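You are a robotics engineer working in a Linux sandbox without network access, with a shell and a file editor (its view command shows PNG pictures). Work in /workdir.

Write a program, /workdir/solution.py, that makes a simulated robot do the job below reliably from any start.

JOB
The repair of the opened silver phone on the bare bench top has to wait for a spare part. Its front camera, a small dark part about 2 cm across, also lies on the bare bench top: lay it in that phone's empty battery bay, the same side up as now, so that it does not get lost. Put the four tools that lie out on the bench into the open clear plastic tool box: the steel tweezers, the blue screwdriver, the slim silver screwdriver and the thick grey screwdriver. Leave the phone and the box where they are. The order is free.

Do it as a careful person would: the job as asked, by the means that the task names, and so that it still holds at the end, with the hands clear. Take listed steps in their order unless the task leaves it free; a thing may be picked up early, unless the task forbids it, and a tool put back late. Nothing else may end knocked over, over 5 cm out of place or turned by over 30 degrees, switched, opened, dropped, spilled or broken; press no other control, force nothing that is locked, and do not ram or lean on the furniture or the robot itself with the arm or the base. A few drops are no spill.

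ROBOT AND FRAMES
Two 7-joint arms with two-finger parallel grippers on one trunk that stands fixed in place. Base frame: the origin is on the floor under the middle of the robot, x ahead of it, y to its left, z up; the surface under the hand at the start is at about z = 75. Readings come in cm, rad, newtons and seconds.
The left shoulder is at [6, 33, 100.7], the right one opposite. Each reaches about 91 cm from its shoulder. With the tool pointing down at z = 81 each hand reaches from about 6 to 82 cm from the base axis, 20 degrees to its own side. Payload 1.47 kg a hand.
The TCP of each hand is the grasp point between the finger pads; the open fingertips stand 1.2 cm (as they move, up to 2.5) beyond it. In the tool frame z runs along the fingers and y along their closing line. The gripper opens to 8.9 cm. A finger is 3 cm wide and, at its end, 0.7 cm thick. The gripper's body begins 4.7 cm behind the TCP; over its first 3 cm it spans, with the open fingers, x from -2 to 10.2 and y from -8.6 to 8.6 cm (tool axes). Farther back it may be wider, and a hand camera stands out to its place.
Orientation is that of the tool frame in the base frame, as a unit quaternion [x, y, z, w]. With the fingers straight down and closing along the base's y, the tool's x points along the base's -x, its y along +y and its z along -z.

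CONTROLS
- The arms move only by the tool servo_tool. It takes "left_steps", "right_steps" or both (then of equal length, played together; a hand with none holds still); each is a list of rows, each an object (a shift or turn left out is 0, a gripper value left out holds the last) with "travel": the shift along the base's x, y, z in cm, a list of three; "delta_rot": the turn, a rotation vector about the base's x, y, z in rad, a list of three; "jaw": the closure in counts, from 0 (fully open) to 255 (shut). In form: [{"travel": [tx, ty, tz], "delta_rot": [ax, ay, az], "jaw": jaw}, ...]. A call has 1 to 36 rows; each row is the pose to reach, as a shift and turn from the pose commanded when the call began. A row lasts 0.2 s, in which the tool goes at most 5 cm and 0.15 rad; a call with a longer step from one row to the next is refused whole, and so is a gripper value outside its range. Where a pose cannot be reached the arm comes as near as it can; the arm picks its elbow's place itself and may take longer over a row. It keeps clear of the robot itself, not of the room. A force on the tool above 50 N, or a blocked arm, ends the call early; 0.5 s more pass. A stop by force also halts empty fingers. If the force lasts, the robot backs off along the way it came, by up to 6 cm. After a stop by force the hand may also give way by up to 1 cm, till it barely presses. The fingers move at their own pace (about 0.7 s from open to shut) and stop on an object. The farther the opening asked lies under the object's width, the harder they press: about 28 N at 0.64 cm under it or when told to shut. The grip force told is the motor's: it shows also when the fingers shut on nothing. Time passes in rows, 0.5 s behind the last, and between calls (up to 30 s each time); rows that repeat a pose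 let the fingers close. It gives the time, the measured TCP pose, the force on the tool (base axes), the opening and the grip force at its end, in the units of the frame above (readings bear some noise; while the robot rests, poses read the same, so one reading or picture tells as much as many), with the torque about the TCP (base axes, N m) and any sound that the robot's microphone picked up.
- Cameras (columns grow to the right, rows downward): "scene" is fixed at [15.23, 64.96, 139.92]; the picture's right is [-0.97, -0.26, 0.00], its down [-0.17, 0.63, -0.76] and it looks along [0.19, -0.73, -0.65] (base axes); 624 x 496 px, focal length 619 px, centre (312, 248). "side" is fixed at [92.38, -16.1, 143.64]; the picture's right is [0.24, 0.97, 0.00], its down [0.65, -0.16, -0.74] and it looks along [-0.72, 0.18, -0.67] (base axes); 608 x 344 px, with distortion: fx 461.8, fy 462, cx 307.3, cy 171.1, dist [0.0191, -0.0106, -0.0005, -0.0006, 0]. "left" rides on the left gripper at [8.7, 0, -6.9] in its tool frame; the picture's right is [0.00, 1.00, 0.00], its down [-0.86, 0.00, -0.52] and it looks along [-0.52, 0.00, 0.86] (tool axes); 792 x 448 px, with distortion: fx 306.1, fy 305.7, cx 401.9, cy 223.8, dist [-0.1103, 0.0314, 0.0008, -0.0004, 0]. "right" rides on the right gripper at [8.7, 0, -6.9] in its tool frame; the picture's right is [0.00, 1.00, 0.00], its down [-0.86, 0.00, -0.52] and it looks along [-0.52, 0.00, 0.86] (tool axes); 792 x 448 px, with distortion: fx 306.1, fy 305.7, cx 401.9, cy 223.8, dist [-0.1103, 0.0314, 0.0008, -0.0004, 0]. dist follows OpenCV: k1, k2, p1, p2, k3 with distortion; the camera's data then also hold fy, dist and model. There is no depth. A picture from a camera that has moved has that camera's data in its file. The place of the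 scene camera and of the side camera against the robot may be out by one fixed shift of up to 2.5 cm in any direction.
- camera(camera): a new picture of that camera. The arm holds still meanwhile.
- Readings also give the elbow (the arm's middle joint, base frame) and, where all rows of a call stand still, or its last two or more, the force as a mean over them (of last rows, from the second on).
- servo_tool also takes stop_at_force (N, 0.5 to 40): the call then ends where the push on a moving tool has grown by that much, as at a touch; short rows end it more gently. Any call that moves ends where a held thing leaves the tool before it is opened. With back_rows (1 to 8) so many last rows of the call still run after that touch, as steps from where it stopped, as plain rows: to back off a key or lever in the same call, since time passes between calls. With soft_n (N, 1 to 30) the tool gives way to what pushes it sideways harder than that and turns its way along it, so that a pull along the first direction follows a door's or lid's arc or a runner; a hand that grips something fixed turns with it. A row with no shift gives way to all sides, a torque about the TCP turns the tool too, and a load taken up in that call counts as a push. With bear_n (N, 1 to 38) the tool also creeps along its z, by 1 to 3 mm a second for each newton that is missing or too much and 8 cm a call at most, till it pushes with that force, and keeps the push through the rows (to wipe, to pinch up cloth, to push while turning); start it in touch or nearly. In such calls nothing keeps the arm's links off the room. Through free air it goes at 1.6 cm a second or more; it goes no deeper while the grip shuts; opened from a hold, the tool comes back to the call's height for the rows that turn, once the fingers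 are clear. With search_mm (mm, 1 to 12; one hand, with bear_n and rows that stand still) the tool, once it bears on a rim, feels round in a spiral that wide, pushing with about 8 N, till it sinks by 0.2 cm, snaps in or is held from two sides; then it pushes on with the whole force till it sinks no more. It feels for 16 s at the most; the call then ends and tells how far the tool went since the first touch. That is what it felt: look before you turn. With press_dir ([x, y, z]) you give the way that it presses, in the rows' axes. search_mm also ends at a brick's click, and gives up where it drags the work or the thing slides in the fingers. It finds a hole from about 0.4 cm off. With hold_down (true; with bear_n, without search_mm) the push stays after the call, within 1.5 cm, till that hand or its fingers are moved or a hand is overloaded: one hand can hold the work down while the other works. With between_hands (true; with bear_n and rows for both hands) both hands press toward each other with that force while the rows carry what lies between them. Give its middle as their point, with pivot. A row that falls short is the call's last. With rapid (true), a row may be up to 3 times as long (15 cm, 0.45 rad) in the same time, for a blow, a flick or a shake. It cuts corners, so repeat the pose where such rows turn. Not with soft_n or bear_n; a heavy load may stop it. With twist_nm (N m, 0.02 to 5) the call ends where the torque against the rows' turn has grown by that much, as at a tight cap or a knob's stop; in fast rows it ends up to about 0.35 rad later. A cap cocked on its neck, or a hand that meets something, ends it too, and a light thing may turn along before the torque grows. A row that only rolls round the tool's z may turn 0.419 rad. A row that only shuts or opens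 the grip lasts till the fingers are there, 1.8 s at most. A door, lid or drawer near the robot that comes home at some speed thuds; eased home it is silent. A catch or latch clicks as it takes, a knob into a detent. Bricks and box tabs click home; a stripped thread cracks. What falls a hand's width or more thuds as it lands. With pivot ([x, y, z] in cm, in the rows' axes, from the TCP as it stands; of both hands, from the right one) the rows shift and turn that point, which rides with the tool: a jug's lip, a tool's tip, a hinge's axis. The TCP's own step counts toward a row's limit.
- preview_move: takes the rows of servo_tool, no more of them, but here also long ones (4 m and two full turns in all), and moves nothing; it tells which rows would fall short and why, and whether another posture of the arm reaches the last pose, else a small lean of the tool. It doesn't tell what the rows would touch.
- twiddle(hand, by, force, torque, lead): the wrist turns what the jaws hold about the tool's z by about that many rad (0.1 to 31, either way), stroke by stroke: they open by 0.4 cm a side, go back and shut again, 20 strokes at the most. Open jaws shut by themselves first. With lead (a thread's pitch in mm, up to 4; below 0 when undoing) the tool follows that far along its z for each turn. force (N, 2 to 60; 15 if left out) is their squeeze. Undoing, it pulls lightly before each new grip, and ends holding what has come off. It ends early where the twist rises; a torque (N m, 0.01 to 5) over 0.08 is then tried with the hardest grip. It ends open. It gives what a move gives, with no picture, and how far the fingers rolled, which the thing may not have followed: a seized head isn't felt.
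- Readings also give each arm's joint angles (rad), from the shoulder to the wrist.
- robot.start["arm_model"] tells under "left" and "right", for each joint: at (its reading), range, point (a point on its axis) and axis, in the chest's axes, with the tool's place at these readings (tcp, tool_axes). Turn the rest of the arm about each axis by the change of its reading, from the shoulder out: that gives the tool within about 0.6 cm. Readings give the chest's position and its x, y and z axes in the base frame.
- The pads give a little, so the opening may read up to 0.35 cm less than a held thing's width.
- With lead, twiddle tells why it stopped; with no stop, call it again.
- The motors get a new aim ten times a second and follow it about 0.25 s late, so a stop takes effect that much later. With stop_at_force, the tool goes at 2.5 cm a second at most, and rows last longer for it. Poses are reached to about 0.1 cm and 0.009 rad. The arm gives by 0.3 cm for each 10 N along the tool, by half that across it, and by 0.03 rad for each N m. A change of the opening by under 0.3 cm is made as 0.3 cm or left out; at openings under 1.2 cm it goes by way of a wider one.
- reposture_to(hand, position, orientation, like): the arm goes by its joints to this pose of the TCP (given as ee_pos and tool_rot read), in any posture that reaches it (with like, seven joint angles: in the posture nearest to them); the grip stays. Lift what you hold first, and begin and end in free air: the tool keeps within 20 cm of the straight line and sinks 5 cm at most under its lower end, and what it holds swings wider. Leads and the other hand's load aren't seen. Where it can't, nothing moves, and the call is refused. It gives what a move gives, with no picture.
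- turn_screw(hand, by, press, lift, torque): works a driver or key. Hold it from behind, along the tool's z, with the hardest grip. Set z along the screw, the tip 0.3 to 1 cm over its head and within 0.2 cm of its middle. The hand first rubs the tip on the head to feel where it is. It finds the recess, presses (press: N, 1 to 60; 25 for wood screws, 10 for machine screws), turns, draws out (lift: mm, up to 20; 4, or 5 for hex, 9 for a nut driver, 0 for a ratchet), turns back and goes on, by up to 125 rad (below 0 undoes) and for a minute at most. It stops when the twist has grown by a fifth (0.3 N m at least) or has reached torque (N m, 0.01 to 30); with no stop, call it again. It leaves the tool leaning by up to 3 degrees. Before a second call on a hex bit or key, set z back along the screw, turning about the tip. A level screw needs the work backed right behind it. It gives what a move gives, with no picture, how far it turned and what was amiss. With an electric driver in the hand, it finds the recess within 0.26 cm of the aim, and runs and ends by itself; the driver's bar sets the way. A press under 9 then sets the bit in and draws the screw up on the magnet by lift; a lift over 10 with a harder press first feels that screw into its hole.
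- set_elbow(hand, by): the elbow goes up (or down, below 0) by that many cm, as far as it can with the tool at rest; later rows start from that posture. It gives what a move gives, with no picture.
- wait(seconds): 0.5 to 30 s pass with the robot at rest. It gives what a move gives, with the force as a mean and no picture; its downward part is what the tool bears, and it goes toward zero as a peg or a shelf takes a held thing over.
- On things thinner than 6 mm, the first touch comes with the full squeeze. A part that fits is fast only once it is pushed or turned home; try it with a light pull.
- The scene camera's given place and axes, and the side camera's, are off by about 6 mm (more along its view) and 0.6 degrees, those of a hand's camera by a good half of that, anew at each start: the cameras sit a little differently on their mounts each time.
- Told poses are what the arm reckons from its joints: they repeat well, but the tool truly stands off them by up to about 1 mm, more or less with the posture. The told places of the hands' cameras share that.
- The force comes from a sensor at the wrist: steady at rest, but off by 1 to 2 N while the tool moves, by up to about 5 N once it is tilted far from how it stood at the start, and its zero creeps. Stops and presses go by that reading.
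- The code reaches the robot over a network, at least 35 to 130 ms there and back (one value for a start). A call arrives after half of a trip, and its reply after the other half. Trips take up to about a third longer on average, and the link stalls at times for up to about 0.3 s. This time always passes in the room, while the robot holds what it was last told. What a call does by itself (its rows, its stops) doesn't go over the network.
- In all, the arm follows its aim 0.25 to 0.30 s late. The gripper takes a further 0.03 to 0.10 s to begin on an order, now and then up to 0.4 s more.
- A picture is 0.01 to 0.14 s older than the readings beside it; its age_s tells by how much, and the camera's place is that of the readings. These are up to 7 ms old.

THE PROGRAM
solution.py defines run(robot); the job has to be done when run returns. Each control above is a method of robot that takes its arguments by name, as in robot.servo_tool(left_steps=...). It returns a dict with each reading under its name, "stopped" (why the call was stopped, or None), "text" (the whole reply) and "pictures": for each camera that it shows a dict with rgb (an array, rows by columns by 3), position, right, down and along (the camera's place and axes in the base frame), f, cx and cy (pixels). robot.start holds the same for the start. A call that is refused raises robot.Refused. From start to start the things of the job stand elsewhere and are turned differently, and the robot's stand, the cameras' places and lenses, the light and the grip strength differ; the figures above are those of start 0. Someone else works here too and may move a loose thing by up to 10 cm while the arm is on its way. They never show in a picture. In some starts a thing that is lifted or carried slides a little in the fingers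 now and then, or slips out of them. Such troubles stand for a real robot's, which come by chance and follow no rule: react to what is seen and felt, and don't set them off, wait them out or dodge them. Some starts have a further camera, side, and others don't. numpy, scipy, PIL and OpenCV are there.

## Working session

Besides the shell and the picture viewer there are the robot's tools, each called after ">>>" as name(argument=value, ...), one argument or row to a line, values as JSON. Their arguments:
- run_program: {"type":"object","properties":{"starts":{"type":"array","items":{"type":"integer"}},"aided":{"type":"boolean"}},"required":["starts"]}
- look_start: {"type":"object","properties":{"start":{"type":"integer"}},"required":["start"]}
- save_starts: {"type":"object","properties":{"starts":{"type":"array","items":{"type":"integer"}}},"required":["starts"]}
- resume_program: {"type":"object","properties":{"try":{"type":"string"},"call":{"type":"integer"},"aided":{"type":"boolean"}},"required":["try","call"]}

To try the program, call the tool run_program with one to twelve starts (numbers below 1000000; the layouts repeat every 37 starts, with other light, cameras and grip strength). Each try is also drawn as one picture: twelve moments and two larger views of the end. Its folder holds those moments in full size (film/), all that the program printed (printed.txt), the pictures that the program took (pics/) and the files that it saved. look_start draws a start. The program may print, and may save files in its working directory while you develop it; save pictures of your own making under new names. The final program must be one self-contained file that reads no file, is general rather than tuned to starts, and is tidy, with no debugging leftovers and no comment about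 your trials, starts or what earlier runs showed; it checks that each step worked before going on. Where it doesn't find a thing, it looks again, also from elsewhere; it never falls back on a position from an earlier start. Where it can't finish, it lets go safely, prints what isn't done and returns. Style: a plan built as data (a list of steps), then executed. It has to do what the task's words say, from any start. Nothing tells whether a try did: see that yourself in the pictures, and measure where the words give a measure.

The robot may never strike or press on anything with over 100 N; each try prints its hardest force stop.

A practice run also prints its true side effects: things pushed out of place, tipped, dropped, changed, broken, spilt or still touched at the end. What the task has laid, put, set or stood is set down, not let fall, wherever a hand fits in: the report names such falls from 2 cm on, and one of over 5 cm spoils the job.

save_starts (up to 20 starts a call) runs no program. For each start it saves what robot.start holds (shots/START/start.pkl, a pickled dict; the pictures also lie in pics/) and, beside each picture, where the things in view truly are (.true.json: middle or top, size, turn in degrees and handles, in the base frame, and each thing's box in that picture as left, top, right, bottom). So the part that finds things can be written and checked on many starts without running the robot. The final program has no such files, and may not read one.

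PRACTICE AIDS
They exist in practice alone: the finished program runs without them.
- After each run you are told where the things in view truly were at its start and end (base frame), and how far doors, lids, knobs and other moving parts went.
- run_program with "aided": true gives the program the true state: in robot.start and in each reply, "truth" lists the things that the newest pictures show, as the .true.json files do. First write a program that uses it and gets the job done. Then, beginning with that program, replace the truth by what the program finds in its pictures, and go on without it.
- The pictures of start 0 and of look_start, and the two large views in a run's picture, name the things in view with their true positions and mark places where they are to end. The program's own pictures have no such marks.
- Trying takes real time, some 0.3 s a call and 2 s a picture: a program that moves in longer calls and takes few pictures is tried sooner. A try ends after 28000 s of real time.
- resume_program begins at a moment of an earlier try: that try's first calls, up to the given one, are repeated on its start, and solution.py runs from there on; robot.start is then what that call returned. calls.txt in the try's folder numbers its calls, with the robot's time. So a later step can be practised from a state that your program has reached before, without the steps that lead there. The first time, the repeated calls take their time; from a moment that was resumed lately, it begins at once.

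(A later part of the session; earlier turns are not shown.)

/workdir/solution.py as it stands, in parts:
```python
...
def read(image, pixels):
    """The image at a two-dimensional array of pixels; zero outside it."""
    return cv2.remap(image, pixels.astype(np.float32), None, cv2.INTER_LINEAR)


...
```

```bash
cd /workdir && sed -n 1,420p dev/sol.py
```

```text
"""Lays the front camera in the phone's battery bay and puts four tools into the clear box.

Everything is found in the hand cameras' pictures, by matching drawings of the things to
them. Lengths are in cm and angles in rad, in the base frame unless said otherwise.
"""
from dataclasses import dataclass, replace
from itertools import product

import cv2
import numpy as np
from scipy.optimize import least_squares, minimize
from scipy.spatial.distance import cdist
from scipy.spatial.transform import Rotation

BENCH = 75.0


# ---------------------------------------------------------------- plane geometry

def wrap(angle):
    return (angle + np.pi) % (2 * np.pi) - np.pi


def unit(angle):
    return np.array([np.cos(angle), np.sin(angle)])


def turning(angle):
    return np.column_stack([unit(angle), unit(angle + np.pi / 2)])


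def rectangle(x0, x1, y0, y1, corner=0.0):
    centres = [(x1 - corner, y1 - corner), (x0 + corner, y1 - corner),
               (x0 + corner, y0 + corner), (x1 - corner, y0 + corner)]
    return np.array([centre + corner * unit((quarter + part) * np.pi / 2)
                     for quarter, centre in enumerate(centres) for part in np.linspace(0, 1, 5)])


def disc(x, y, radius):
    return rectangle(x - radius, x + radius, y - radius, y + radius, radius)


def trace(outline):
    """Closely spaced points along an outline."""
    loop = np.vstack([outline, outline[:1]])
    way = np.r_[0, np.cumsum(np.linalg.norm(np.diff(loop, axis=0), axis=1))]
    return np.column_stack([np.interp(np.arange(0, way[-1], 0.25), way, axis) for axis in loop.T])


def border(outlines, distance=0.0):
    """Points all round the outlines, at this distance from their hull."""
    around = np.concatenate(outlines)[:, None] + disc(0, 0, distance)
    return trace(cv2.convexHull(np.float32(around.reshape(-1, 2)))[:, 0])


def gap(points, outlines):
    """The least distance from the points to the outlines; below 0 within one."""
    points = np.asarray(points).tolist()
    return min((-cv2.pointPolygonTest(outline, point, True)
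                for outline in map(np.float32, outlines) for point in points), default=10.0)


@dataclass
class Pose:
    """A place and heading, the height of what the thing lies on, and how well it matched."""
    xy: np.ndarray
    yaw: float
    lift: float = 0.0
    score: float = 0.0

    def to_base(self, points):
        return np.asarray(points) @ turning(self.yaw).T + self.xy

    def to_own(self, points):
        return (np.asarray(points) - self.xy) @ turning(self.yaw)

    def encloses(self, points, half_size):
        return bool(np.all(np.abs(self.to_own(points)) < half_size))

    def near(self, other, distance, angle=np.pi):
        return (np.linalg.norm(self.xy - other.xy) <= distance
                and abs(wrap(self.yaw - other.yaw)) <= angle)


# ---------------------------------------------------------------- hand cameras

CAMERA_PLACE = np.array([8.66, 0.0, -6.9])
CAMERA_AXES = np.array([[0, 1, 0], [-0.8559, 0, -0.5172], [-0.5172, 0, 0.8559]]).T
# Straight stretches of an open finger's silhouette, in the tool frame.
FINGER_EDGES = np.array([
    [(1.484, 5.333, -2.2), (1.484, 5.333, -0.7)], [(1.484, 5.227, 0.0), (1.484, 5.227, 1.0)],
    [(1.484, 5.0, 1.1), (1.484, 4.7, 1.1)], [(1.1, 4.44, 1.054), (-1.1, 4.44, 1.054)],
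    [(-1.412, 4.44, 0.6), (-1.412, 4.44, -2.0)]])
BENCH_TINT = np.float32([1.04, 1.0, 0.88])
GREY, LIGHT, BLUE, BUSY, SEEN = range(5)


def to_pixels(picture, points):
    """Pixels of points that are given in the camera's own axes."""
    depth = np.maximum(points[..., 2], 0.1)
    x, y = np.clip(points[..., 0] / depth, -3, 3), np.clip(points[..., 1] / depth, -3, 3)
    k1, k2, p1, p2, k3 = picture.get("dist", np.zeros(5))
    r2 = x * x + y * y
    radial = 1 + r2 * (k1 + r2 * (k2 + r2 * k3))
    column = x * radial + 2 * p1 * x * y + p2 * (r2 + 2 * x * x)
    row = y * radial + 2 * p2 * x * y + p1 * (r2 + 2 * y * y)
    return np.stack([picture["f"] * column + picture["cx"],
                     picture.get("fy", picture["f"]) * row + picture["cy"]], -1)


def read(image, pixels):
    """The image at a two-dimensional array of pixels; zero outside it."""
    return cv2.remap(image, pixels.astype(np.float32), None, cv2.INTER_LINEAR)


def fit_mount(pictures):
    """The shift and turn of a camera on its mount, from where it sees the open fingers."""
    ends = np.concatenate([FINGER_EDGES, FINGER_EDGES[:, ::-1] * (1, -1, 1)])
    points = np.linspace(ends[:, 0], ends[:, 1], 8, axis=1)
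    points = (points - CAMERA_PLACE) @ CAMERA_AXES

    def silhouette(mount):
        moved = (points - mount[:3]) @ Rotation.from_rotvec(mount[3:]).as_matrix()
        return to_pixels(pictures[0], moved).reshape(-1, 2)

    nominal = silhouette(np.zeros(6))
    outward = np.repeat(nominal[7::8] - nominal[::8], 8, axis=0) @ turning(np.pi / 2).T
    outward /= np.linalg.norm(outward, axis=1, keepdims=True)
    images = [np.log(cv2.GaussianBlur(np.float32(p["rgb"]).mean(2), (0, 0), 0.8) + 100)
              for p in pictures]
    across, along = np.arange(-0.9, 0.91, 0.1), np.arange(-1.5, 1.51, 0.15)
    trials = np.array([[*shift, 0, 0, 0] for shift in product(across, across, along)])
    drawn = np.array([silhouette(trial) for trial in trials])
    contrast = sum(np.tanh(3 * (read(image, drawn + 2 * outward) - read(image, drawn - 2 * outward)))
                   for image in images)
    mount = trials[contrast.sum(1).argmax()]

    offsets = np.arange(-4, 4.01, 0.1)
    spread = np.array([0.16, 0.16, 0.35, 0.006, 0.006, 0.006])
    for _ in range(3):
        guess = silhouette(mount)
        scan = guess + offsets[:, None, None] * outward
        step = np.mean([read(image, scan + outward) - read(image, scan - outward)
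                        for image in images], 0)
        edge, sharp = guess + offsets[step.argmax(0), None] * outward, step.max(0) > 0.1
        mount = least_squares(
            lambda m: np.r_[((silhouette(m) - edge) * outward).sum(1) * sharp, m / spread],
            mount, x_scale=spread, loss="soft_l1").x
    return mount


def true_colours(picture):
    """The smoothed picture without its colour cast, judged by the bench, which fills most of it."""
    rgb = cv2.GaussianBlur(np.float32(picture["rgb"]), (0, 0), 0.8) + 10
    green = rgb[..., 1]
    casts = rgb / green[..., None] / BENCH_TINT
    bench = (green > green.mean() / 2) & (np.abs(np.log(casts)).max(2) < 0.2)
    return rgb / np.median(casts[bench], axis=0) if bench.any() else rgb


class View:
    """A hand camera's picture as layers: how grey (the bench is yellowish), how light, how
    blue and how busy each pixel is, and whether it shows the room rather than a finger."""

    def __init__(self, picture, mount, width):
        axes = np.column_stack([picture[name] for name in ("right", "down", "along")])
        turn = Rotation.from_rotvec(mount[3:]).as_matrix()
        self.picture = picture
        self.place = picture["position"] + axes @ mount[:3]
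        self.axes = axes @ turn
        self.tool_axes = axes @ CAMERA_AXES.T
        self.tool_place = picture["position"] - self.tool_axes @ CAMERA_PLACE

        red, green, blue = cv2.split(true_colours(picture))
        light = np.log((red + green + blue) / 3 + 30)
        slope = np.hypot(*np.gradient(light))
        seen = np.ones_like(light)
        for block in finger_blocks(width):
            corners = ((block - CAMERA_PLACE) @ CAMERA_AXES - mount[:3]) @ turn
            cv2.fillConvexPoly(seen, cv2.convexHull(np.int32(to_pixels(picture, corners))), 0)
        grey = np.log(np.minimum(2 * blue / (red + green), 1.1 * red / green))
        self.layers = [np.clip(grey, -0.32, 0.1), light,
                       np.clip(np.log((green + blue) / (2 * red)), 0.1, 0.4),
                       cv2.GaussianBlur(np.tanh(slope / 0.05), (0, 0), 1.0), seen]

    def sample(self, points, layers):
        """The given layers at a grid of points, and which of the points are in sight."""
        pixels = to_pixels(self.picture, (points - self.place) @ self.axes)
        seen = np.float32(read(self.layers[SEEN], pixels) > 0.999)
        return {layer: read(self.layers[layer], pixels) for layer in layers}, seen

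    def sample_level(self, places, height, layers=(GREY, LIGHT, BLUE, BUSY)):
        return self.sample(np.dstack([places, np.full(places.shape[:2], BENCH + height)]), layers)


def tip_reach(width):
    """How far the fingertips stand beyond the TCP at this opening."""
    return np.interp(width, [0, 1.0, 3.0, 3.7, 5.4, 7.2, 8.9], [2.45, 2.5, 2.5, 2.45, 2.25, 1.85, 1.2])


def finger_blocks(width):
    """Corners of blocks that enclose the fingers and their links, in the tool frame."""
    inner, tip = width / 2, tip_reach(width)
    blocks = [((-1.6, 1.6), (inner - 0.1, inner + 1.1), (tip - 6.0, tip + 0.05)),
              ((-1.9, 1.9), (inner - 0.2, inner + 2.0), (tip - 6.5, tip - 3.4)),
              ((-1.9, 1.9), (inner, inner + 4.5), (tip - 6.5, tip - 4.2))]
    return [np.array(list(product(*block))) * (1, side, 1) for block in blocks for side in (1, -1)]


# ---------------------------------------------------------------- matching drawings

GRAIN = {GREY: 0.012, LIGHT: 0.06, BLUE: 0.02, BUSY: 0.08}


class Drawing:
    """How a thing looks from above. Each sheet is (layer, weight, margin, patches) and each
    patch (outline, height, value), painted in order over a margin of value 0; a patch of
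    value None is left out of the comparison."""

    def __init__(self, sheets, height, cell, coarse, turns):
        self.height, self.cell, self.coarse, self.turns = height, cell, coarse, turns
        self.radius = max(np.linalg.norm(outline, axis=1).max() + margin
                          for _, _, margin, patches in sheets for outline, _, _ in patches)
        self.size = (2 * int(self.radius / (cell * coarse)) + 3) * coarse
        self.sheets = [(layer, weight, *self.paint(margin, patches))
                       for layer, weight, margin, patches in sheets]
        self.dots = []
        for layer, weight, values, mask, heights in self.sheets:
            rows, columns = np.nonzero(mask > 0.9)
            places = (np.column_stack([columns, rows]) - (self.size - 1) / 2) * cell
            self.dots.append((layer, weight, places, heights[rows, columns], values[rows, columns]))

    def paint(self, margin, patches):
        fine = 4
        canvas = np.zeros((self.size * fine, self.size * fine, 3), np.float32)
        shapes = [[np.int32(np.floor((outline / self.cell + self.size / 2) * fine))]
                  for outline, _, _ in patches]
        for shape, (_, height, value) in zip(shapes, patches):
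            if value is not None and margin:
                cv2.polylines(canvas, shape, True, (0, 1, height), int(2 * fine * margin / self.cell))
        for shape, (_, height, value) in zip(shapes, patches):
            cv2.fillPoly(canvas, shape, (0, 0, 0) if value is None else (value, 1, height))
        small = cv2.resize(canvas, (self.size, self.size), interpolation=cv2.INTER_AREA)
        soft = cv2.GaussianBlur(small, (0, 0), 0.7)
        share = np.maximum(soft[..., 1], 1e-3)
        return soft[..., 0] / share, small[..., 1], soft[..., 2] / share

    def compare(self, view, place_dots, on_the_box=False):
        """Weighted correlation with the view, and the part of the drawing that is in sight.
        On the box, which is grey itself, greyness counts for little."""
        results, weights = [], []
        for layer, weight, places, heights, drawn in self.dots:
            found, seen = view.sample(place_dots(places, heights)[None], [layer])
            seen, correlation = seen[0] > 0, 0.0
            if seen.sum() > 10:
                a, b = drawn[seen] - drawn[seen].mean(), found[layer][0, seen]
                if layer == GREY:  # so that a much greyer neighbour does not swamp the thing
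                    b = np.minimum(b, np.sort(b)[-1 - int(0.6 * np.sum(a > 0))])
                energy = max(a @ a, 0.6 * drawn.var() * len(drawn))
                correlation = (a @ b) / np.sqrt(energy * len(b) * (b.var() + GRAIN[layer] ** 2))
            results.append((correlation, seen.mean()))
            weights.append(weight * (0.1 if on_the_box and layer == GREY else 1))
        return np.dot(weights, results) / sum(weights)

    def compare_at(self, view, pose):
        return self.compare(view, lambda places, heights: np.column_stack(
            [pose.to_base(places), BENCH + pose.lift + heights]), pose.lift > 0.5)

    def refine(self, view, rough):
        """The best match close to a rough pose."""
        scale = self.cell * self.coarse * np.array([1, 1, 1.5 / self.radius])

        def shifted(step):
            ahead, aside, turn = step * scale
            return Pose(rough.to_base((ahead, aside)), wrap(rough.yaw + turn), rough.lift)

        def merit(step):
            return self.compare_at(view, shifted(step))[0]

        start = max(np.outer(np.arange(-3, 3.1, 0.5), (1, 0, 0)), key=merit)
        result = minimize(lambda step: -merit(step), start, method="Nelder-Mead",
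                          options={"initial_simplex": start + np.eye(4, 3, -1), "xatol": 0.04,
                                   "fatol": 1e-3, "maxfev": 150})
        return replace(shifted(result.x), score=-result.fun)

    def best_of(self, view, poses):
        return self.refine(view, max(poses, key=lambda pose: self.compare_at(view, pose)[0]))

    def search(self, view, centre, reach, count=4, lift=0.0):
        """The best distinct matches within reach of the centre, the best first."""
        pitch, side = self.cell * self.coarse, self.size // self.coarse
        cells = 2 * int(reach / pitch) + side
        line = (np.arange(cells * self.coarse) - (cells * self.coarse - 1) / 2) * self.cell
        layers, seen = view.sample_level(np.dstack(np.meshgrid(line, line)) + centre,
                                         lift + self.height, {sheet[0] for sheet in self.sheets})

        def shrink(image):
            return cv2.resize(image, None, fx=1 / self.coarse, fy=1 / self.coarse,
                              interpolation=cv2.INTER_AREA)

        def slide(image, stamp):
            return cv2.matchTemplate(image, stamp, cv2.TM_CCORR)

        seen = np.float32(shrink(seen) > 0.99)
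        layers = {layer: shrink(image) * seen for layer, image in layers.items()}
        yaws = np.arange(self.turns) * 2 * np.pi / self.turns
        scores = np.zeros((self.turns, cells - side + 1, cells - side + 1), np.float32)
        for score, yaw in zip(scores, yaws):
            turn = cv2.getRotationMatrix2D(((self.size - 1) / 2,) * 2, -np.degrees(yaw), 1)
            for layer, weight, values, mask, _ in self.sheets:
                level = values - (values * mask).sum() / mask.sum()
                drawn, mask = (shrink(cv2.warpAffine(image, turn, image.shape))
                               for image in (level * mask, mask))
                image = layers[layer]
                area = np.maximum(slide(seen, mask), 1)
                mean = slide(image, mask) / area
                variance = np.maximum(slide(image * image, mask) / area - mean ** 2, 0)
                agreement = slide(image, drawn) - mean * slide(seen, drawn)
                score += weight * agreement / np.sqrt(
                    (drawn ** 2).sum() * area * (variance + GRAIN[layer] ** 2))

        starts = []
        for _ in range(count):
            k, row, column = np.unravel_index(scores.argmax(), scores.shape)
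            place = centre + (np.array([column, row]) - int(reach / pitch)) * pitch
            starts.append(Pose(place, yaws[k], lift))
            span = int(0.4 * self.radius / pitch) + 1
            alike = abs(wrap(yaws - yaws[k])) < 0.6
            scores[alike, max(row - span, 0):row + span + 1,
                   max(column - span, 0):column + span + 1] = -1
        return sorted((self.refine(view, pose) for pose in starts), key=lambda pose: -pose.score)


# ---------------------------------------------------------------- the things

@dataclass(eq=False)
class Thing:
    """Its own frame has its origin where it is gripped and its y along the closing line."""
    name: str
    drawing: Drawing
    outlines: list
    least_score: float
    width: float = 0.0
    blue: bool = False


def turned_part(*profile):
    """Outline of a round part from its (place along the axis, radius) pairs."""
    half = np.array(profile)
    return np.concatenate([half, half[::-1] * (1, -1)])


def screwdriver(name, width, height, cap, neck, grip, cone_end, tip, blue=False):
    handle = [turned_part((cap[0], cap[1]), (neck[0], cap[1])),
              turned_part((neck[0], neck[1]), (grip[0], neck[1])),
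              turned_part((grip[0], width / 2), (grip[1], width / 2)),
              turned_part((grip[1], 0.46), (cone_end, 0.2))]
    bit = turned_part((cone_end, 0.15), (tip, 0.08))
    solid = [(part, height, 1) for part in handle]
    colour = (BLUE, 0.5, 0.6, solid[1:]) if blue else (GREY, 0.5, 0.6, solid + [(bit, height, None)])
    sheets = [colour, (BUSY, 0.25, 0.7, solid + [(bit * (1, 2), height, 1.3)]),
              (LIGHT, 0.25, 0.5, [(bit, height, -1), (handle[-1], height, None)])]
    return Thing(name, Drawing(sheets, height, 0.1, 3, 72), handle + [bit], 0.59, width, blue)


def tweezers():
    blade = turned_part((-6.55, 0.42), (-6.3, 0.5), (-3, 0.5), (0.5, 0.56), (2, 0.52), (4.3, 0.2))
    beak = np.array([(4.3, 0.24), (5.3, 0.15), (6.1, -0.3), (6.8, -1.0), (6.5, -1.05),
                     (5.8, -0.45), (5.1, -0.18), (4.3, -0.16)])
    holes = [(disc(x, 0, 0.17), 0.5, -1) for x in (-0.83, 0, 0.8, 1.62)]
    sheets = [(GREY, 0.8, 0.6, [(blade, 0.35, 1), (beak, 0.45, 0.8)]),
              (LIGHT, 0.2, 0, [(rectangle(-2.2, 2.4, -0.32, 0.32), 0.5, 0)] + holes)]
    return Thing("tweezers", Drawing(sheets, 0.4, 0.1, 3, 72), [blade, beak], 0.61, 1.05)


def front_camera(margin):
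    flex = np.array([(-0.57, 0.34), (-0.48, 0.49), (0.52, 0.49), (0.6, 0.03), (1.01, -0.08),
                     (1.15, -0.34), (1.15, -0.82), (1.03, -1.01), (0.7, -0.91), (0.46, -0.91),
                     (0.43, -1.13), (-0.38, -1.16), (-0.57, -0.95)])
    patches = [(flex, 0.07, -1), (rectangle(-0.47, 0.43, -1.07, -0.65), 0.2, -0.3),
               (rectangle(-0.39, 0.35, -0.99, -0.73), 0.2, -1), (disc(0.82, -0.35, 0.14), 0.1, -0.3),
               (rectangle(-0.51, 0.51, -0.45, 0.45), 0.3, 0), (disc(0, 0, 0.4), 0.42, 0),
               (disc(0, 0, 0.25), 0.42, -1)]
    drawing = Drawing([(LIGHT, 1.0, margin, patches)], 0.2, 0.07, 2, 24)
    return Thing("front camera", drawing, [flex], 0.7, 1.0)


def phone():
    """Its origin is the middle of the battery bay."""
    body = rectangle(-6.5, 7.4, -4.25, 2.5, 1.0)
    plates = [(-6.2, -5.2, 0.6, 1.6), (-6.2, -5.4, -1.7, -0.3), (-5.2, -4.0, -3.6, -2.3),
              (0.4, 1.9, -4.0, -2.3)]
    inside = [(body, 0.6, None), (rectangle(-6.25, 7.15, -4.0, 2.25, 0.8), 0.45, -1),
              (rectangle(-4.5, 4.5, -1.95, 1.85), 0.2, 0)]
    sheets = [(LIGHT, 0.6, 0, inside + [(rectangle(*plate), 0.5, 0) for plate in plates]),
              (GREY, 0.2, 1.0, [(body, 0.5, 1)]),
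              (BUSY, 0.2, 1.0, [(body, 0.5, 1), (rectangle(-5.7, 6.6, -3.45, 1.7), 0.5, None)])]
    return Thing("phone", Drawing(sheets, 0.4, 0.13, 3, 60), [body], 0.5)


def tool_box():
    """Its origin is the middle of the tray; the lid lies open on its +y side."""
    tray, hollow = rectangle(-8.8, 8.8, -5.08, 5.08, 1.0), rectangle(-8.5, 8.5, -4.78, 4.78, 0.7)
    contents = rectangle(-8.05, 8.05, -4.33, 4.33, 0.4)
    lid, latch = rectangle(-8.8, 8.8, 5.1, 15.2, 1.0), rectangle(-0.9, 0.9, 15.2, 16.6)
    hinge = rectangle(-8.0, 8.0, 4.8, 5.5)
    lid_patches = [(rectangle(-8.8, 8.8, 5.1, far, 1.0), RIM - 0.14 * (far - 6), 1)
                   for far in (15.2, 13, 11, 9, 7.2)]
    whole = lid_patches + [(latch, 0.9, 1), (tray, RIM, 1), (hollow, RIM, 0.4), (hinge, RIM, 1.4),
                           (contents, RIM, None), (rectangle(-7, 7, 7.5, 13.5), 0, None)]
    rim = [(tray, RIM, 1), (hollow, RIM, 0.25), (contents, RIM, None),
           (rectangle(-9.5, 9.5, 5.1, 6), RIM, None)]
    sheets = [(GREY, 0.35, 1.0, whole), (GREY, 0.45, 0.45, rim),
              (BUSY, 0.2, 0, [(contents, 1.0, 1), (rectangle(-7.5, 7.5, 7, 14), 1.0, 0)])]
    footprint = [rectangle(-9.2, 9.2, -5.5, 15.3), latch]
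    return Thing("tool box", Drawing(sheets, RIM, 0.12, 3, 120), footprint, 0.52)


RIM = 2.35
TRAY, BAY = np.array([8.4, 4.65]), np.array([4.5, 1.9])
```

```bash
cd /workdir && sed -n 420,800p solution.py
```

```text
TRAY, BAY = np.array([8.4, 4.65]), np.array([4.5, 1.9])
BLUE_DRIVER = screwdriver("blue screwdriver", 1.27, 0.7, (-4.75, 0.82), (-3.85, 0.5),
                          (-1.55, 3.2), 4.35, 6.75, blue=True)
SLIM_DRIVER = screwdriver("slim silver screwdriver", 1.1, 0.7, (-6.2, 0.9), (-4.8, 0.38),
                          (-1.7, 2.65), 4.0, 7.0)
THICK_DRIVER = screwdriver("thick grey screwdriver", 1.68, 0.85, (-5.5, 0.88), (-4.2, 0.4),
                           (-1.55, 2.05), 3.35, 5.8)
TWEEZERS, FRONT_CAMERA, PHONE, BOX = tweezers(), front_camera(0.6), phone(), tool_box()
CAMERA_ON_ANY_GROUND = front_camera(0).drawing
TOOLS = [TWEEZERS, BLUE_DRIVER, SLIM_DRIVER, THICK_DRIVER]



# ---------------------------------------------------------------- reading the views

def layers_at(view, pose, places, height):
    layers, seen = view.sample_level(pose.to_base(places)[None], pose.lift + height)
    return {layer: values[seen > 0] for layer, values in layers.items()}


def clutter(thing, view, pose):
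    """What to take off the score of a match that lies amid other things or on the blue mat."""
    around = layers_at(view, pose, border(thing.outlines, 0.9), thing.drawing.height)
    if len(around[BUSY]) < 20 or np.mean(around[BLUE] > 0.2) > 0.2:
        return 1.0
    plain = np.mean((around[BUSY] < 0.4) & (around[LIGHT] > np.percentile(around[LIGHT], 80) - 0.45))
    return np.interp(plain, [0.3, 0.4, 0.8], [0.5, 0.12, 0.0])


def best_explanation(tool, view, pose):
    """Whether the match has this tool's colour, and no other tool fits it better."""
    body = layers_at(view, pose, np.linspace((-3, 0), (3, 0), 20), tool.drawing.height)
    around = layers_at(view, pose, border(tool.outlines, 0.9), tool.drawing.height)
    if len(body[BLUE]) < 10 or (np.median(body[BLUE]) > 0.2) != tool.blue:
        return False
    if tool.blue:
        return True
    if np.median(body[LIGHT]) < np.median(around[LIGHT]) - 0.5:
        return False
    in_line = [Pose(pose.to_base((shift, 0)), pose.yaw + turn, pose.lift)
               for shift, turn in product(np.arange(-6, 6.1, 0.3), (0, np.pi))]
    return all(other.drawing.best_of(view, in_line).score < pose.score
               for other in TOOLS if other is not tool and not other.blue)


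def lid_height(box, xy):
    """The height of the sloping lid at this place; 0 beside it."""
    along, across = box.to_own(xy)
    return 2.7 - 0.14 * across if abs(along) < 9 and 5.1 < across < 15.2 else 0.0


def find(thing, view, centre, reach, holder=None):
    """Where the thing lies in this view, or None. What is inside its holder is passed over."""
    for pose in thing.drawing.search(view, centre, reach, 3 + int(reach / 5)):
        if holder and thing is FRONT_CAMERA and gap([holder.to_own(pose.xy)], PHONE.outlines) < 0.3:
            continue
        if holder and thing in TOOLS:
            if holder.encloses(pose.xy, TRAY + 0.8):
                continue
            if lift := lid_height(holder, pose.xy):
                pose = thing.drawing.search(view, pose.xy, 1.5, 2, lift)[0]
        if thing is not BOX:
            pose.score -= clutter(thing, view, pose)
        if (pose.score > thing.least_score and thing.drawing.compare_at(view, pose)[1] > 0.6
                and (thing not in TOOLS or best_explanation(thing, view, pose))):
            return pose
    return None


def match_in_place(thing, view, pose, least_score):
    """The thing's pose if it still lies where it was seen, or None."""
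    match = thing.drawing.refine(view, pose)
    return match if match.score > least_score and match.near(pose, 0.7, 0.15) else None


def has_moved(holder, view, pose):
    """Whether the holder is gone from this pose, judged from a close and partial view."""
    here, best = holder.drawing.refine(view, pose), holder.drawing.search(view, pose.xy, 11, 3)[0]
    if best.score > here.score + 0.1:
        here = best
    return here.score < 0.3 or not here.near(pose, 1.5, 0.12)


def slide_in_hand(tool, view, turn, expected):
    """How far toward its tip a held tool's origin sits from the fingers. The turn is the
    tool's heading less the hand's yaw."""
    ahead, up = -np.cos(turn) * view.tool_axes[:, 0], -view.tool_axes[:, 2]
    pivot = view.tool_place - (tip_reach(tool.width) - tool.drawing.height) * up

    def merit(seat):
        slide, pitch = seat
        axis = np.cos(pitch) * ahead + np.sin(pitch) * up
        score, _ = tool.drawing.compare(view, lambda places, _: (
            pivot + (places[:, :1] + slide) * axis + places[:, 1:] * np.cross(up, ahead)))
        return score - 0.7 * pitch ** 2 - 0.02 * (slide - expected) ** 2

    return max(product(expected + np.arange(-2.4, 2.5, 0.2), np.arange(-0.3, 0.31, 0.06)), key=merit)[0]


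@dataclass
class Inspection:
    """A view of the phone or the box from straight above it, and its pose in that view."""
    view: View
    pose: Pose


def new_patches(before, after, half_size, height):
    """The connected patches of places, in the holder's frame, where something new shows.
    Only fine detail is compared, as shadows come and go."""
    cell, near = 0.08, np.ones((3, 3), np.uint8)
    places = np.dstack(np.meshgrid(*(np.arange(-half, half, cell) for half in half_size)))

    def sheet(view, pose):
        layers, seen = view.sample_level(pose.to_base(places), height)
        detail = layers[LIGHT] - cv2.GaussianBlur(layers[LIGHT], (0, 0), 0.4 / cell)
        return np.dstack([detail, layers[GREY], layers[BLUE]]), cv2.erode(seen, near, iterations=12) > 0

    now, new = sheet(after.view, after.pose)
    for pose in (before.pose, after.pose):  # the holder may have been nudged, but not the bench
        then, seen = sheet(before.view, pose)
        beyond = np.maximum(now - cv2.dilate(then, near), cv2.erode(then, near) - now)
        new &= seen & (beyond.max(2) > 0.09)
    count, labels = cv2.connectedComponents(cv2.dilate(np.uint8(new), near, iterations=4))
    patches = [places[new & (labels == label)] for label in range(1, count)]
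    return sorted((patch for patch in patches if len(patch) * cell ** 2 > 0.5), key=len, reverse=True)


def outcome_at_box(tool, before, after):
    """Whether something has come into the tray, and the tool's pose if it lies across the rim."""
    box, arrived = after.pose, False
    for patch in new_patches(before, after, TRAY + 12, RIM):
        outside = (np.abs(patch) - TRAY).max(1)
        arrived |= np.sum(outside < -0.4) > 100
        jutting = patch[(outside > 0.9) & (outside < 2.0)]
        if outside.min() > 0.2 or len(jutting) < 20:
            continue

        def crosses(pose):
            axis = box.to_own(pose.to_base(np.linspace((-4.5, 0), (5.5, 0), 21)))
            return (np.any((np.abs(axis) - TRAY).max(1) < -0.3)
                    and np.mean(cdist(axis, patch).min(1) < 0.3) > 0.75)

        crossing = box.to_base(np.median(jutting, axis=0))
        through = [Pose(crossing - along * unit(yaw), yaw, RIM - 0.5)
                   for along, yaw in product(range(-6, 7), np.arange(0, 2 * np.pi, 0.07))]
        if likely := list(filter(crosses, through)):
            pose = tool.drawing.best_of(after.view, likely)
            if pose.score > 0.35 and crosses(pose):
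                return False, pose
    return bool(arrived), None


def outcome_at_phone(part, before, after):
    """Whether the part lies face up in the bay, and its pose if it is elsewhere at the phone."""
    for patch in new_patches(before, after, (9, 6.5), 0.5):
        middle = after.pose.to_base(patch.mean(0))
        pose = part.drawing.search(after.view, middle, 1.0, 3, 0.2)[0]
        if pose.score > 0.7 and after.pose.encloses(pose.to_base(part.outlines[0]), BAY + 0.15):
            return True, None
        pose = CAMERA_ON_ANY_GROUND.search(after.view, middle, 1.0, 4, 0.5)[0]
        if pose.score > 0.72 and gap([after.pose.to_own(pose.xy)], PHONE.outlines) < 1.2:
            return False, pose
    return False, None


# ---------------------------------------------------------------- moving a hand

OPEN = 8.88
TIPS = 2.5
HOVER = 6.0
SHOULDER = {"left": np.array([6.0, 33.0]), "right": np.array([6.0, -33.0])}
SENSE = {"left": 1, "right": -1}


class Setback(Exception):
    """A step did not work out; it may be tried afresh."""


@dataclass
class Stance:
    """A hand's place, the height of its nearly shut fingertips over the bench, and its turn.
    The camera stands behind the hand as seen along the yaw; a lean tips its view downward."""
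    xy: np.ndarray
    height: float
    yaw: float
    lean: float = 0.0

    def numbers(self):
        return np.r_[self.xy, BENCH + TIPS + self.height, self.yaw, self.lean]


def orientation(yaw, lean):
    return Rotation.from_euler("yz", [np.pi + lean, yaw])


def jaw_counts(opening):
    return int(np.clip(round(255 * (1 - opening / OPEN)), 0, 255))


class Hand:
    def __init__(self, robot, side):
        self.robot, self.side = robot, side
        self.readings = robot.start
        self.yaw = self.lean = 0.0
        self.finger_pictures, self.mount = [], np.zeros(6)
        self.picked_at = None
        self.note(robot.start)

    def note(self, reply):
        """Takes in a reply; the yaw is kept unwrapped, as the last joint is wound."""
        self.readings = reply
        axes = Rotation.from_quat(self.reading("tool_rot")).as_matrix()
        wound = self.easy_yaw(self.xy) + SENSE[self.side] * self.reading("joint angles")[-1]
        self.yaw = wound + wrap(np.arctan2(-axes[0, 1], axes[1, 1]) - wound)
        self.lean = np.arcsin(axes[2, 0])
        return reply["stopped"]

    def reading(self, name):
        return self.readings[f"{self.side}_{name}"]

    @property
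    def xy(self):
        return np.array(self.reading("ee_pos")[:2])

    @property
    def height(self):
        return self.reading("ee_pos")[2] - BENCH - TIPS

    @property
    def width(self):
        return self.reading("width")

    @property
    def holding(self):
        """Whether the fingers were told to shut and something keeps them apart."""
        return self.picked_at is not None and self.width > 0.3

    def easy_yaw(self, xy):
        """The yaw at which the last joint is in the middle of its range at this place."""
        dx, dy = xy - SHOULDER[self.side]
        return np.arctan2(dy, dx) + 3.0 * SENSE[self.side]

    def strain(self, turn, *poses):
        """How far the wrist is wound at most, with a thing held at this turn in these poses."""
        return max(abs(wrap(pose.yaw - turn - self.easy_yaw(pose.xy))) for pose in poses)

    def stance(self, xy, height, yaw, lean=0.0):
        easy = self.easy_yaw(np.asarray(xy))
        return Stance(np.asarray(xy, float), height, easy + wrap(yaw - easy), lean)

    def here(self, height):
        return Stance(self.xy, height, self.yaw, self.lean)

    def path(self, stances, pace):
        """Evenly spaced poses from here through the stances."""
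        poses = [self.here(self.height).numbers()]
        for stance in stances:
            change = stance.numbers() - poses[-1]
            steps = max(np.linalg.norm(change[:3]) / pace, np.linalg.norm(change[3:]) / 0.13, 1)
            poses.extend(np.linspace(poses[-1], stance.numbers(), int(np.ceil(steps)) + 1)[1:])
        return poses[1:]

    def rows(self, poses):
        place = np.array(self.reading("ee_pos"))
        back = Rotation.from_quat(self.reading("tool_rot")).inv()
        return [{"travel": (pose[:3] - place).tolist(),
                 "delta_rot": (orientation(*pose[3:]) * back).as_rotvec().tolist()} for pose in poses]

    def servo(self, rows, **options):
        return self.note(self.robot.servo_tool(**{f"{self.side}_steps": rows}, **options))

    def follow(self, stances, pace, opening=None, **options):
        """Goes through the stances; tells why it stopped early, if it did."""
        poses = self.path(stances, pace)
        for first in range(0, len(poses), 36):
            rows = self.rows(poses[first:first + 36])
            if opening is not None:
                rows[0]["jaw"] = jaw_counts(opening)
            stopped = self.servo(rows, **options)
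            if stopped:
                return stopped
        return None

    def go(self, *stances, pace=3.0, **options):
        stopped = self.follow(stances, pace, **options)
        goal = stances[-1]
        if stopped:
            raise Setback(f"{self.side} hand: {stopped}")
        if (np.linalg.norm(np.r_[self.xy - goal.xy, self.height - goal.height]) > 0.6
                or abs(self.yaw - goal.yaw) > 0.06):
            raise Setback(f"the {self.side} hand fell short of its aim")

    def carry(self, *stances, pace=1.2):
        self.go(*stances, pace=pace)
        if not self.holding:
            raise Setback(f"the {self.side} hand lost its hold")

    def touch_down(self, aim, slow_from, lowest):
        """Sinks at the aim, down to the lowest height at most; tells whether it touched."""
        if self.height > slow_from + 0.3:
            if self.follow([replace(aim, height=slow_from)], 0.35, stop_at_force=4):
                return True
        return bool(self.follow([replace(aim, height=lowest)], 0.1, stop_at_force=3))

    def shift_up(self, distance):
        self.servo([{"travel": [0, 0, distance]}])

    def set_jaws(self, *openings):
        self.servo([{"jaw": jaw_counts(opening)} for opening in openings])

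    def close_on(self, width):
        """Closes by small steps, as fingers that shut at speed ride up over a low thing."""
        self.set_jaws(*np.arange(self.width - 0.4, max(width - 0.4, 0.8), -0.38), 0)
        if self.reading("grasp_force") < 12:
            self.set_jaws(0)
        self.picked_at = self.here(self.height)

    def let_go(self):
        """Takes its weight off what it touches, so as not to drag that, then opens and rises."""
        self.picked_at = None
        self.shift_up(0.12)
        self.set_jaws(self.width + 0.65)
        self.follow([self.here(HOVER)], 1.0)

    def view_of(self, picture):
        if self.width > OPEN - 0.15 and len(self.finger_pictures) < 4:
            self.finger_pictures.append(picture)
            self.mount = fit_mount(self.finger_pictures)
        return View(picture, self.mount, self.width)

    def look(self):
        return self.view_of(self.robot.camera(camera=self.side)["pictures"][self.side])



# ---------------------------------------------------------------- the job

@dataclass
class Step:
    """Lay the thing into the holder, at this place and heading in the holder's own frame."""
    thing: Thing
    holder: Thing
    hand: str
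    place: tuple
    heading: float = np.pi


# The tools go side by side, their heavy ends on the rubber block and away from the cotton wad.
PLAN = [
    Step(FRONT_CAMERA, PHONE, "left", (-1.6, 0.0)),
    Step(TWEEZERS, BOX, "right", (0.8, 1.45)),
    Step(BLUE_DRIVER, BOX, "right", (2.5, 2.7)),
    Step(SLIM_DRIVER, BOX, "right", (1.1, -2.6)),
    Step(THICK_DRIVER, BOX, "right", (1.8, -0.2)),
]

ATTEMPTS = 10
ARM_REACH = 66.0
WRIST_TURN = 2.7
AISLE_X = 25.0
PARKS = {"left": ((24, 46), 19, np.pi / 2), "right": ((42, -36), 21, -np.pi / 2, 0.45)}
LOOKOUTS = [PARKS["right"], ((42, 2), 22, -np.pi / 2, 0.5),
            ((36, -14), 14, -np.pi / 2, 0.3), ((52, -14), 14, -np.pi / 2, 0.3),
            ((52, 6), 13, -np.pi / 2, 0.5), ((35, 6), 13, -np.pi / 2, 0.5),
            ((40, -38), 14, -np.pi, 0.0)]
CARRY = {PHONE: 1.5, BOX: 4.1}
BALANCED = 1.6
LID_EDGE = 1.0


@dataclass
class Grip:
    """The hand's pose, its place along the thing, the thing's width there, the opening on the
    way down and the room that this leaves round the fingers."""
    pose: Pose
    along: float
    width: float
    opening: float
    room: float
    merit: float
```

```bash
cd /workdir && sed -n 800,1140p solution.py
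```

```text
class Job:
    def __init__(self, robot):
        self.robot = robot
        self.hands = {side: Hand(robot, side) for side in SHOULDER}
        self.known = {}
        self.perched = set()
        self.called_back = set()
        self.ground = []
        self.misses = []
        self.overlooks = {}
        self.inspections = {}

    # -- getting about

    def park(self, hand):
        """The left hand comes and goes by the free aisle before the bench, clear of the fan."""
        goal = hand.stance(*PARKS[hand.side])
        if np.linalg.norm(hand.xy - goal.xy) > 1:
            aisle = Stance(np.array([AISLE_X, hand.xy[1]]), goal.height, np.clip(hand.yaw, 0.3, np.pi))
            hand.go(*([aisle, goal] if hand.side == "left" else [goal]))

    def visit(self, hand, goal):
        """Takes the empty, open hand to the goal, with the other one out of the way."""
        self.park(self.hands["right" if hand.side == "left" else "left"])
        way = [goal]
        if hand.side == "left" and hand.xy[0] < AISLE_X + 1:
            way.insert(0, Stance(np.array([AISLE_X, goal.xy[1]]), hand.height, hand.yaw))
        hand.go(*way, opening=OPEN)
        if hand.width < OPEN - 0.15:
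            hand.set_jaws(OPEN)

    # -- finding things

    def find(self, thing, view, centre, reach):
        return find(thing, view, centre, reach, self.known.get(BOX if thing in TOOLS else PHONE))

    def take_stock(self, view, things):
        centre = np.array([46.0, np.clip(view.place[1], -30, 12)])
        for thing in things:
            pose = self.find(thing, view, centre, 25)
            if pose and (thing not in self.known or pose.score > self.known[thing].score):
                self.known[thing] = pose
                self.ground.append(pose.xy)

    def survey(self, things, lookouts):
        hand = self.hands["right"]
        for lookout in lookouts:
            self.visit(hand, hand.stance(*lookout))
            self.take_stock(hand.look(), things)

    def where(self, thing):
        """The thing's pose; if that is not known, it is sought from one lookout after another."""
        for lookouts in (LOOKOUTS[:2], LOOKOUTS[2:4], LOOKOUTS[4:]):
            if thing not in self.known:
                self.survey([thing], lookouts)
        if thing not in self.known:
            raise Setback(f"the {thing.name} could not be found")
        return self.known[thing]

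    def track(self, thing, view):
        """Finds the thing again, near where it was last known to be."""
        last = self.known.pop(thing)
        pose = self.find(thing, view, last.xy, 2)
        if not (pose and pose.near(last, 1.0, 0.2)):
            pose = (self.find(thing, view, last.xy, 13) or pose
                    or match_in_place(thing, view, last, thing.least_score - 0.08))
        if not pose:
            raise Setback(f"the {thing.name} could not be found again")
        self.known[thing] = pose
        return pose

    def track_neighbours(self, pose, view):
        """A thing that has come to lie close to a tool may have nudged that."""
        for tool in TOOLS:
            last = self.known.get(tool)
            if last and last is not pose and last.near(pose, 4):
                match = tool.drawing.search(view, last.xy, 2, 2)[0]
                if match.score > 0.45:
                    self.known[tool] = match

    def inspect(self, step):
        """Looks down on the holder, from the same stance for as long as it stays in place."""
        hand, holder = self.hands[step.hand], step.holder
        pose = self.where(holder)
        if holder not in self.overlooks or not pose.near(self.overlooks[holder], 2.0):
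            self.overlooks[holder] = pose
        middle = self.overlooks[holder].xy
        self.visit(hand, hand.stance(middle - (0, 5.8), 15.5, -np.pi / 2, 0.35) if holder is BOX
                   else hand.stance(middle - (1, 0), HOVER, np.pi / 2))
        view = hand.look()
        return Inspection(view, self.track(holder, view))

    def note_holder(self, step):
        """Keeps a view of the holder without the step's thing, to compare with afterwards."""
        if step.holder not in self.inspections:
            self.inspections[step.holder] = self.inspect(step)

    def obstacles(self, but):
        return [pose.to_base(outline) for thing, pose in self.known.items()
                if thing is not but for outline in thing.outlines]

    def free_spot(self, thing, pose, spots):
        """Of these spots, the one on the bench that gives the thing most room for the least way."""
        ground = cv2.convexHull(np.float32(self.ground))
        spots = [spot for spot in spots if gap([spot.xy], [ground]) < 0.5]
        if not spots:
            raise Setback(f"there is no free spot for the {thing.name}")
        obstacles, outline = self.obstacles(thing), border(thing.outlines)[::3]
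        return max(spots, key=lambda spot: min(gap(spot.to_base(outline), obstacles), 3.5)
                   - 0.03 * np.linalg.norm(spot.xy - pose.xy) - 0.1 * abs(spot.yaw - pose.yaw))

    # -- picking up

    def plan_grip(self, thing, pose, turn):
        """Where the fingers best come down beside the thing."""
        obstacles = [outline for outline in self.obstacles(thing) if 0 < gap([pose.xy], [outline]) < 9]
        edge = np.concatenate([trace(outline) for outline in thing.outlines])
        widths = dict.fromkeys((-1.2, 0, 1.2), thing.width) if thing is FRONT_CAMERA else {
            along: 2 * np.abs(edge[np.abs(edge[:, 0] - along) < 1.6, 1]).max()
            for along in np.arange(-5, 6.6, 0.5) if abs(along) < BALANCED or not pose.lift}
        grips = []
        for (along, width), left, right in product(widths.items(), *[(0.9, 0.5, 0.25)] * 2):
            middle = Pose(pose.to_base(along * unit(turn % np.pi)), pose.yaw - turn)
            hand = replace(middle, xy=middle.to_base((0, (left - right) / 2)))
            opening = width + left + right
            finger = trace(rectangle(-1.5, 1.5, opening / 2, opening / 2 + 0.85))
            room = gap(hand.to_base(np.vstack([finger, -finger])), obstacles)
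            merit = (min(room, 0.25) + 0.3 * min(room, 0.7) + 0.08 * (left + right - abs(along))
                     - 0.3 * sum(middle.near(miss, 1.2, 0.5) for miss in self.misses))
            grips.append(Grip(hand, along, width, opening, room, merit))
        return max(grips, key=lambda grip: grip.merit)

    def choose_turn(self, hand, thing, pose, goal):
        """The thing's heading less the hand's yaw that suits the wrist here and at the goal."""
        if thing is FRONT_CAMERA:
            return max(np.arange(4) * np.pi / 2, key=lambda turn: (
                self.plan_grip(thing, pose, turn).merit - 0.05 * wrap(pose.yaw - turn - np.pi / 2) ** 2))
        return min((0.0, np.pi), key=lambda turn: hand.strain(turn, pose, goal))

    def pick(self, hand, thing, goal):
        """Grips the thing where it lies; returns its turn and its slide in the hand."""
        pose = expected = self.known[thing]
        turn = self.choose_turn(hand, thing, pose, goal)
        self.visit(hand, hand.stance(pose.xy, HOVER, pose.yaw - turn))
        in_the_open = thing not in self.perched
        if in_the_open:
            view = hand.look()
            pose = self.track(thing, view)
            if not pose.near(expected, 1.5, 0.2):
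                raise Setback(f"the {thing.name} lay otherwise than expected")
            self.track_neighbours(pose, view)
        grip = self.plan_grip(thing, pose, turn)
        aim = Stance(grip.pose.xy, pose.lift + 2.8, hand.yaw + wrap(grip.pose.yaw - hand.yaw))
        hand.set_jaws(grip.opening)
        hand.go(aim, pace=0.5, stop_at_force=6)
        if in_the_open and not match_in_place(thing, hand.look(), pose, 0.35):
            raise Setback(f"the {thing.name} had moved")

        on_the_box = pose.lift > 0.5
        lowest = LID_EDGE if on_the_box and thing is not TWEEZERS else max(pose.lift - 1.4, -0.4)
        touched = hand.touch_down(aim, pose.lift + 0.6, lowest)
        blocked = hand.height > pose.lift + (0.35 if in_the_open else 0.8)
        if blocked or (touched and on_the_box):
            hand.shift_up(0.1)
        self.misses.append(grip.pose)
        self.perched.discard(thing)
        del self.known[thing]
        if blocked and (thing is FRONT_CAMERA or grip.room > 0.7):
            raise Setback(f"the fingers met something beside the {thing.name}")
        hand.close_on(grip.width)
        if blocked or abs(grip.along) > (BALANCED if thing in TOOLS else 0):
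            self.draw_clear(hand, thing, pose)
            raise Setback(f"the {thing.name} first had to be drawn into the open")
        if not hand.holding or abs(hand.width - grip.width) > 0.45:
            hand.let_go()
            raise Setback(f"the fingers did not close on the {thing.name}")
        self.misses.clear()
        return turn, -grip.along

    def draw_clear(self, hand, thing, pose):
        """Slides a thing away from what hems it in: by a grip too poor to carry it or, where
        the fingers shut above it, by a light press on its back."""
        spot = self.free_spot(thing, pose, [Pose(pose.xy + shift, pose.yaw)
                                            for shift in product(range(-4, 5), repeat=2)])
        if hand.holding:
            start, options = hand.here(hand.height + 0.2), {"stop_at_force": 5}
        else:
            hand.touch_down(hand.here(0), hand.height, 0.2)
            start, options = hand.here(hand.height), {"bear_n": 3}
        hand.follow([start, replace(start, xy=start.xy + spot.xy - pose.xy)], 0.4, **options)
        hand.let_go()
        self.known[thing] = spot

    # -- laying down

    def goal_of(self, step):
        holder = self.where(step.holder)
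        return Pose(holder.to_base(step.place), holder.yaw + step.heading)

    def make_handy(self, step):
        """A tool that lies on the box, or that the step's hand cannot take to its goal in one
        go, is first laid on a free spot of the bench."""
        def handy(pose, margin):
            return (np.linalg.norm(pose.xy - SHOULDER[step.hand]) < ARM_REACH - 3 * margin
                    and min(self.hands[step.hand].strain(turn, pose, goal)
                            for turn in (0, np.pi)) < WRIST_TURN - 0.3 * margin)

        tool, goal = step.thing, self.goal_of(step)
        pose = self.where(tool)
        if handy(pose, 0) and not pose.lift:
            return
        spots = [Pose(pose.xy + shift, pose.yaw + twist) for twist in (0, -0.8, 0.8, 1.57)
                 for shift in product(range(-20, 21, 2), range(-30, 31, 2))]
        spot = self.free_spot(tool, pose, [spot for spot in spots if handy(spot, 1)])
        far = np.linalg.norm(pose.xy - SHOULDER["right"]) > ARM_REACH
        hand = self.hands["left" if far else "right"]
        turn, slide = self.pick(hand, tool, spot)
        aim = hand.stance(spot.to_base((-slide, 0)), 3 + pose.lift, spot.yaw - turn)
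        hand.carry(hand.here(aim.height), pace=0.4)
        hand.carry(aim)
        hand.touch_down(aim, 0.7, -0.4)
        hand.let_go()
        self.known[tool] = spot
        self.inspections.pop(step.holder)

    def lay(self, step):
        thing, holder, hand = step.thing, step.holder, self.hands[step.hand]
        self.note_holder(step)
        if thing in TOOLS:
            self.make_handy(step)
            self.note_holder(step)
        goal = self.goal_of(step)
        turn, slide = self.pick(hand, thing, goal)

        lifted = hand.here(CARRY[holder])
        hand.carry(lifted, pace=0.8)
        if thing in TOOLS:
            slide = slide_in_hand(thing, hand.look(), turn, slide)
            aim = hand.stance(goal.to_base((-slide, 0)), lifted.height, goal.yaw - turn)
        else:
            aim = hand.stance(goal.xy, lifted.height, np.pi / 2 + wrap(2 * goal.yaw) / 2)
        way = np.linspace(lifted.xy, aim.xy, 6)
        hand.carry(replace(lifted, xy=way[1]), replace(aim, xy=way[3]), aim)

        view = hand.look()
        if thing not in self.called_back and has_moved(holder, view, self.known[holder]):
            self.called_back.add(thing)
            del self.inspections[holder], self.known[holder]
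            raise Setback(f"the {holder.name} had moved")
        if thing in TOOLS:
            slide = min(slide, slide_in_hand(thing, view, turn, slide))
            self.lower_tool(hand, goal, slide)
        else:
            hand.touch_down(aim, 1.0, -0.3)
        hand.let_go()
        return True

    def lower_tool(self, hand, goal, slide):
        """A touch at about the rim's height may be the tool's heavy end on the rim: the tool
        is then lowered once more, farther in."""
        for inward in (0.0, 1.0):
            aim = replace(hand.here(3.2), xy=goal.to_base((inward - slide, 0)))
            hand.carry(hand.here(max(hand.height, aim.height)), aim, pace=0.5)
            hand.touch_down(aim, 3.0, 0.6)
            if hand.height < RIM - 0.35:
                break
        if hand.height > RIM + 0.5:
            raise Setback("something stands out of the tool box")

    def confirm(self, step, set_down):
        """Whether the thing now lies in its holder. Unless it was set down there, it must
        also be missing from the bench. If it is seen elsewhere, that is noted."""
        before, after = self.inspections[step.holder], self.inspect(step)
        outcome = outcome_at_box if step.holder is BOX else outcome_at_phone
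        arrived, perch = outcome(step.thing, before, after)
        if perch:
            self.known[step.thing] = perch
            self.perched.add(step.thing)
        elif arrived and not set_down:
            self.survey([step.thing], LOOKOUTS[:4])
        if not arrived or step.thing in self.known:
            return False
        self.inspections[step.holder] = after
        return True

    # -- seeing it through

    def recover(self):
        """Puts whatever is held back where it came from, and lifts both hands clear."""
        for hand in self.hands.values():
            if hand.holding:
                back = hand.picked_at
                hand.follow([replace(back, height=hand.height)], 1.2)
                hand.touch_down(back, back.height + 0.8, back.height - 0.3)
                hand.let_go()
            elif hand.height < HOVER - 0.2:
                hand.follow([hand.here(HOVER)], 1.0)

    def guarded(self, action, *arguments):
        """The action's result, or None after a setback."""
        try:
            return action(*arguments)
        except (Setback, self.robot.Refused) as setback:
            print(f"Setback: {setback}")
            self.recover()
            return None

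    def attempt(self, step):
        for _ in range(ATTEMPTS):
            if not self.guarded(self.where, step.thing):
                break
            set_down = self.guarded(self.lay, step)
            out_of_sight = step.thing not in self.known and step.holder in self.inspections
            if out_of_sight and self.guarded(self.confirm, step, set_down):
                return True
        return False

    def do(self, plan):
        things = [step.thing for step in plan]
        pictures = self.robot.start["pictures"]
        self.hands["right"].view_of(pictures["right"])
        self.take_stock(self.hands["left"].view_of(pictures["left"]), [PHONE, FRONT_CAMERA])
        self.guarded(self.survey, [BOX, PHONE] + things, LOOKOUTS[:2])
        undone = [step for step in plan if not self.attempt(step)]

        self.guarded(self.survey, things, LOOKOUTS[1::-1])
        left_out = [thing for thing, pose in self.known.items() if pose.score > thing.least_score + 0.1]
        undone = [step for step in plan if step in undone or step.thing in left_out]
        for step in undone:
            if not self.attempt(step):
                print(f"Not done: {step.thing.name} into the {step.holder.name}.")
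        for hand in self.hands.values():
            self.guarded(self.park, hand)


def run(robot):
    Job(robot).do(PLAN)
```

```bash
cd /workdir && cat dev/build.sh && python - <<'E'
import re
s=open('solution.py').read()
print(len(re.findall(r'\n{4,}',s)))
s=re.sub(r'\n{4,}','\n\n\n',s)
open('solution.py','w').write(s)
compile(s,'solution.py','exec')
print(max(map(len,s.splitlines())))
E
cp solution.py dev/final_v1.py; md5sum solution.py
```

```text
cd /workdir/dev
cat p1_camera.py p2_match.py p3_sight.py p4_hand.py p5_job.py > sol.py
cp sol.py ../solution.py
if [ "$1" != final ]; then python3 -c "
print(open('wrapdev.py').read().replace('EVSRC',open('ev.py').read()).replace('INJECTMODE','${1:-0}'))" >> ../solution.py; fi
python3 -c "import sol"; python3 -m pyflakes sol.py 2>/dev/null; true
2
105
3c964f8c4681b714186401437e2d0238  solution.py
```

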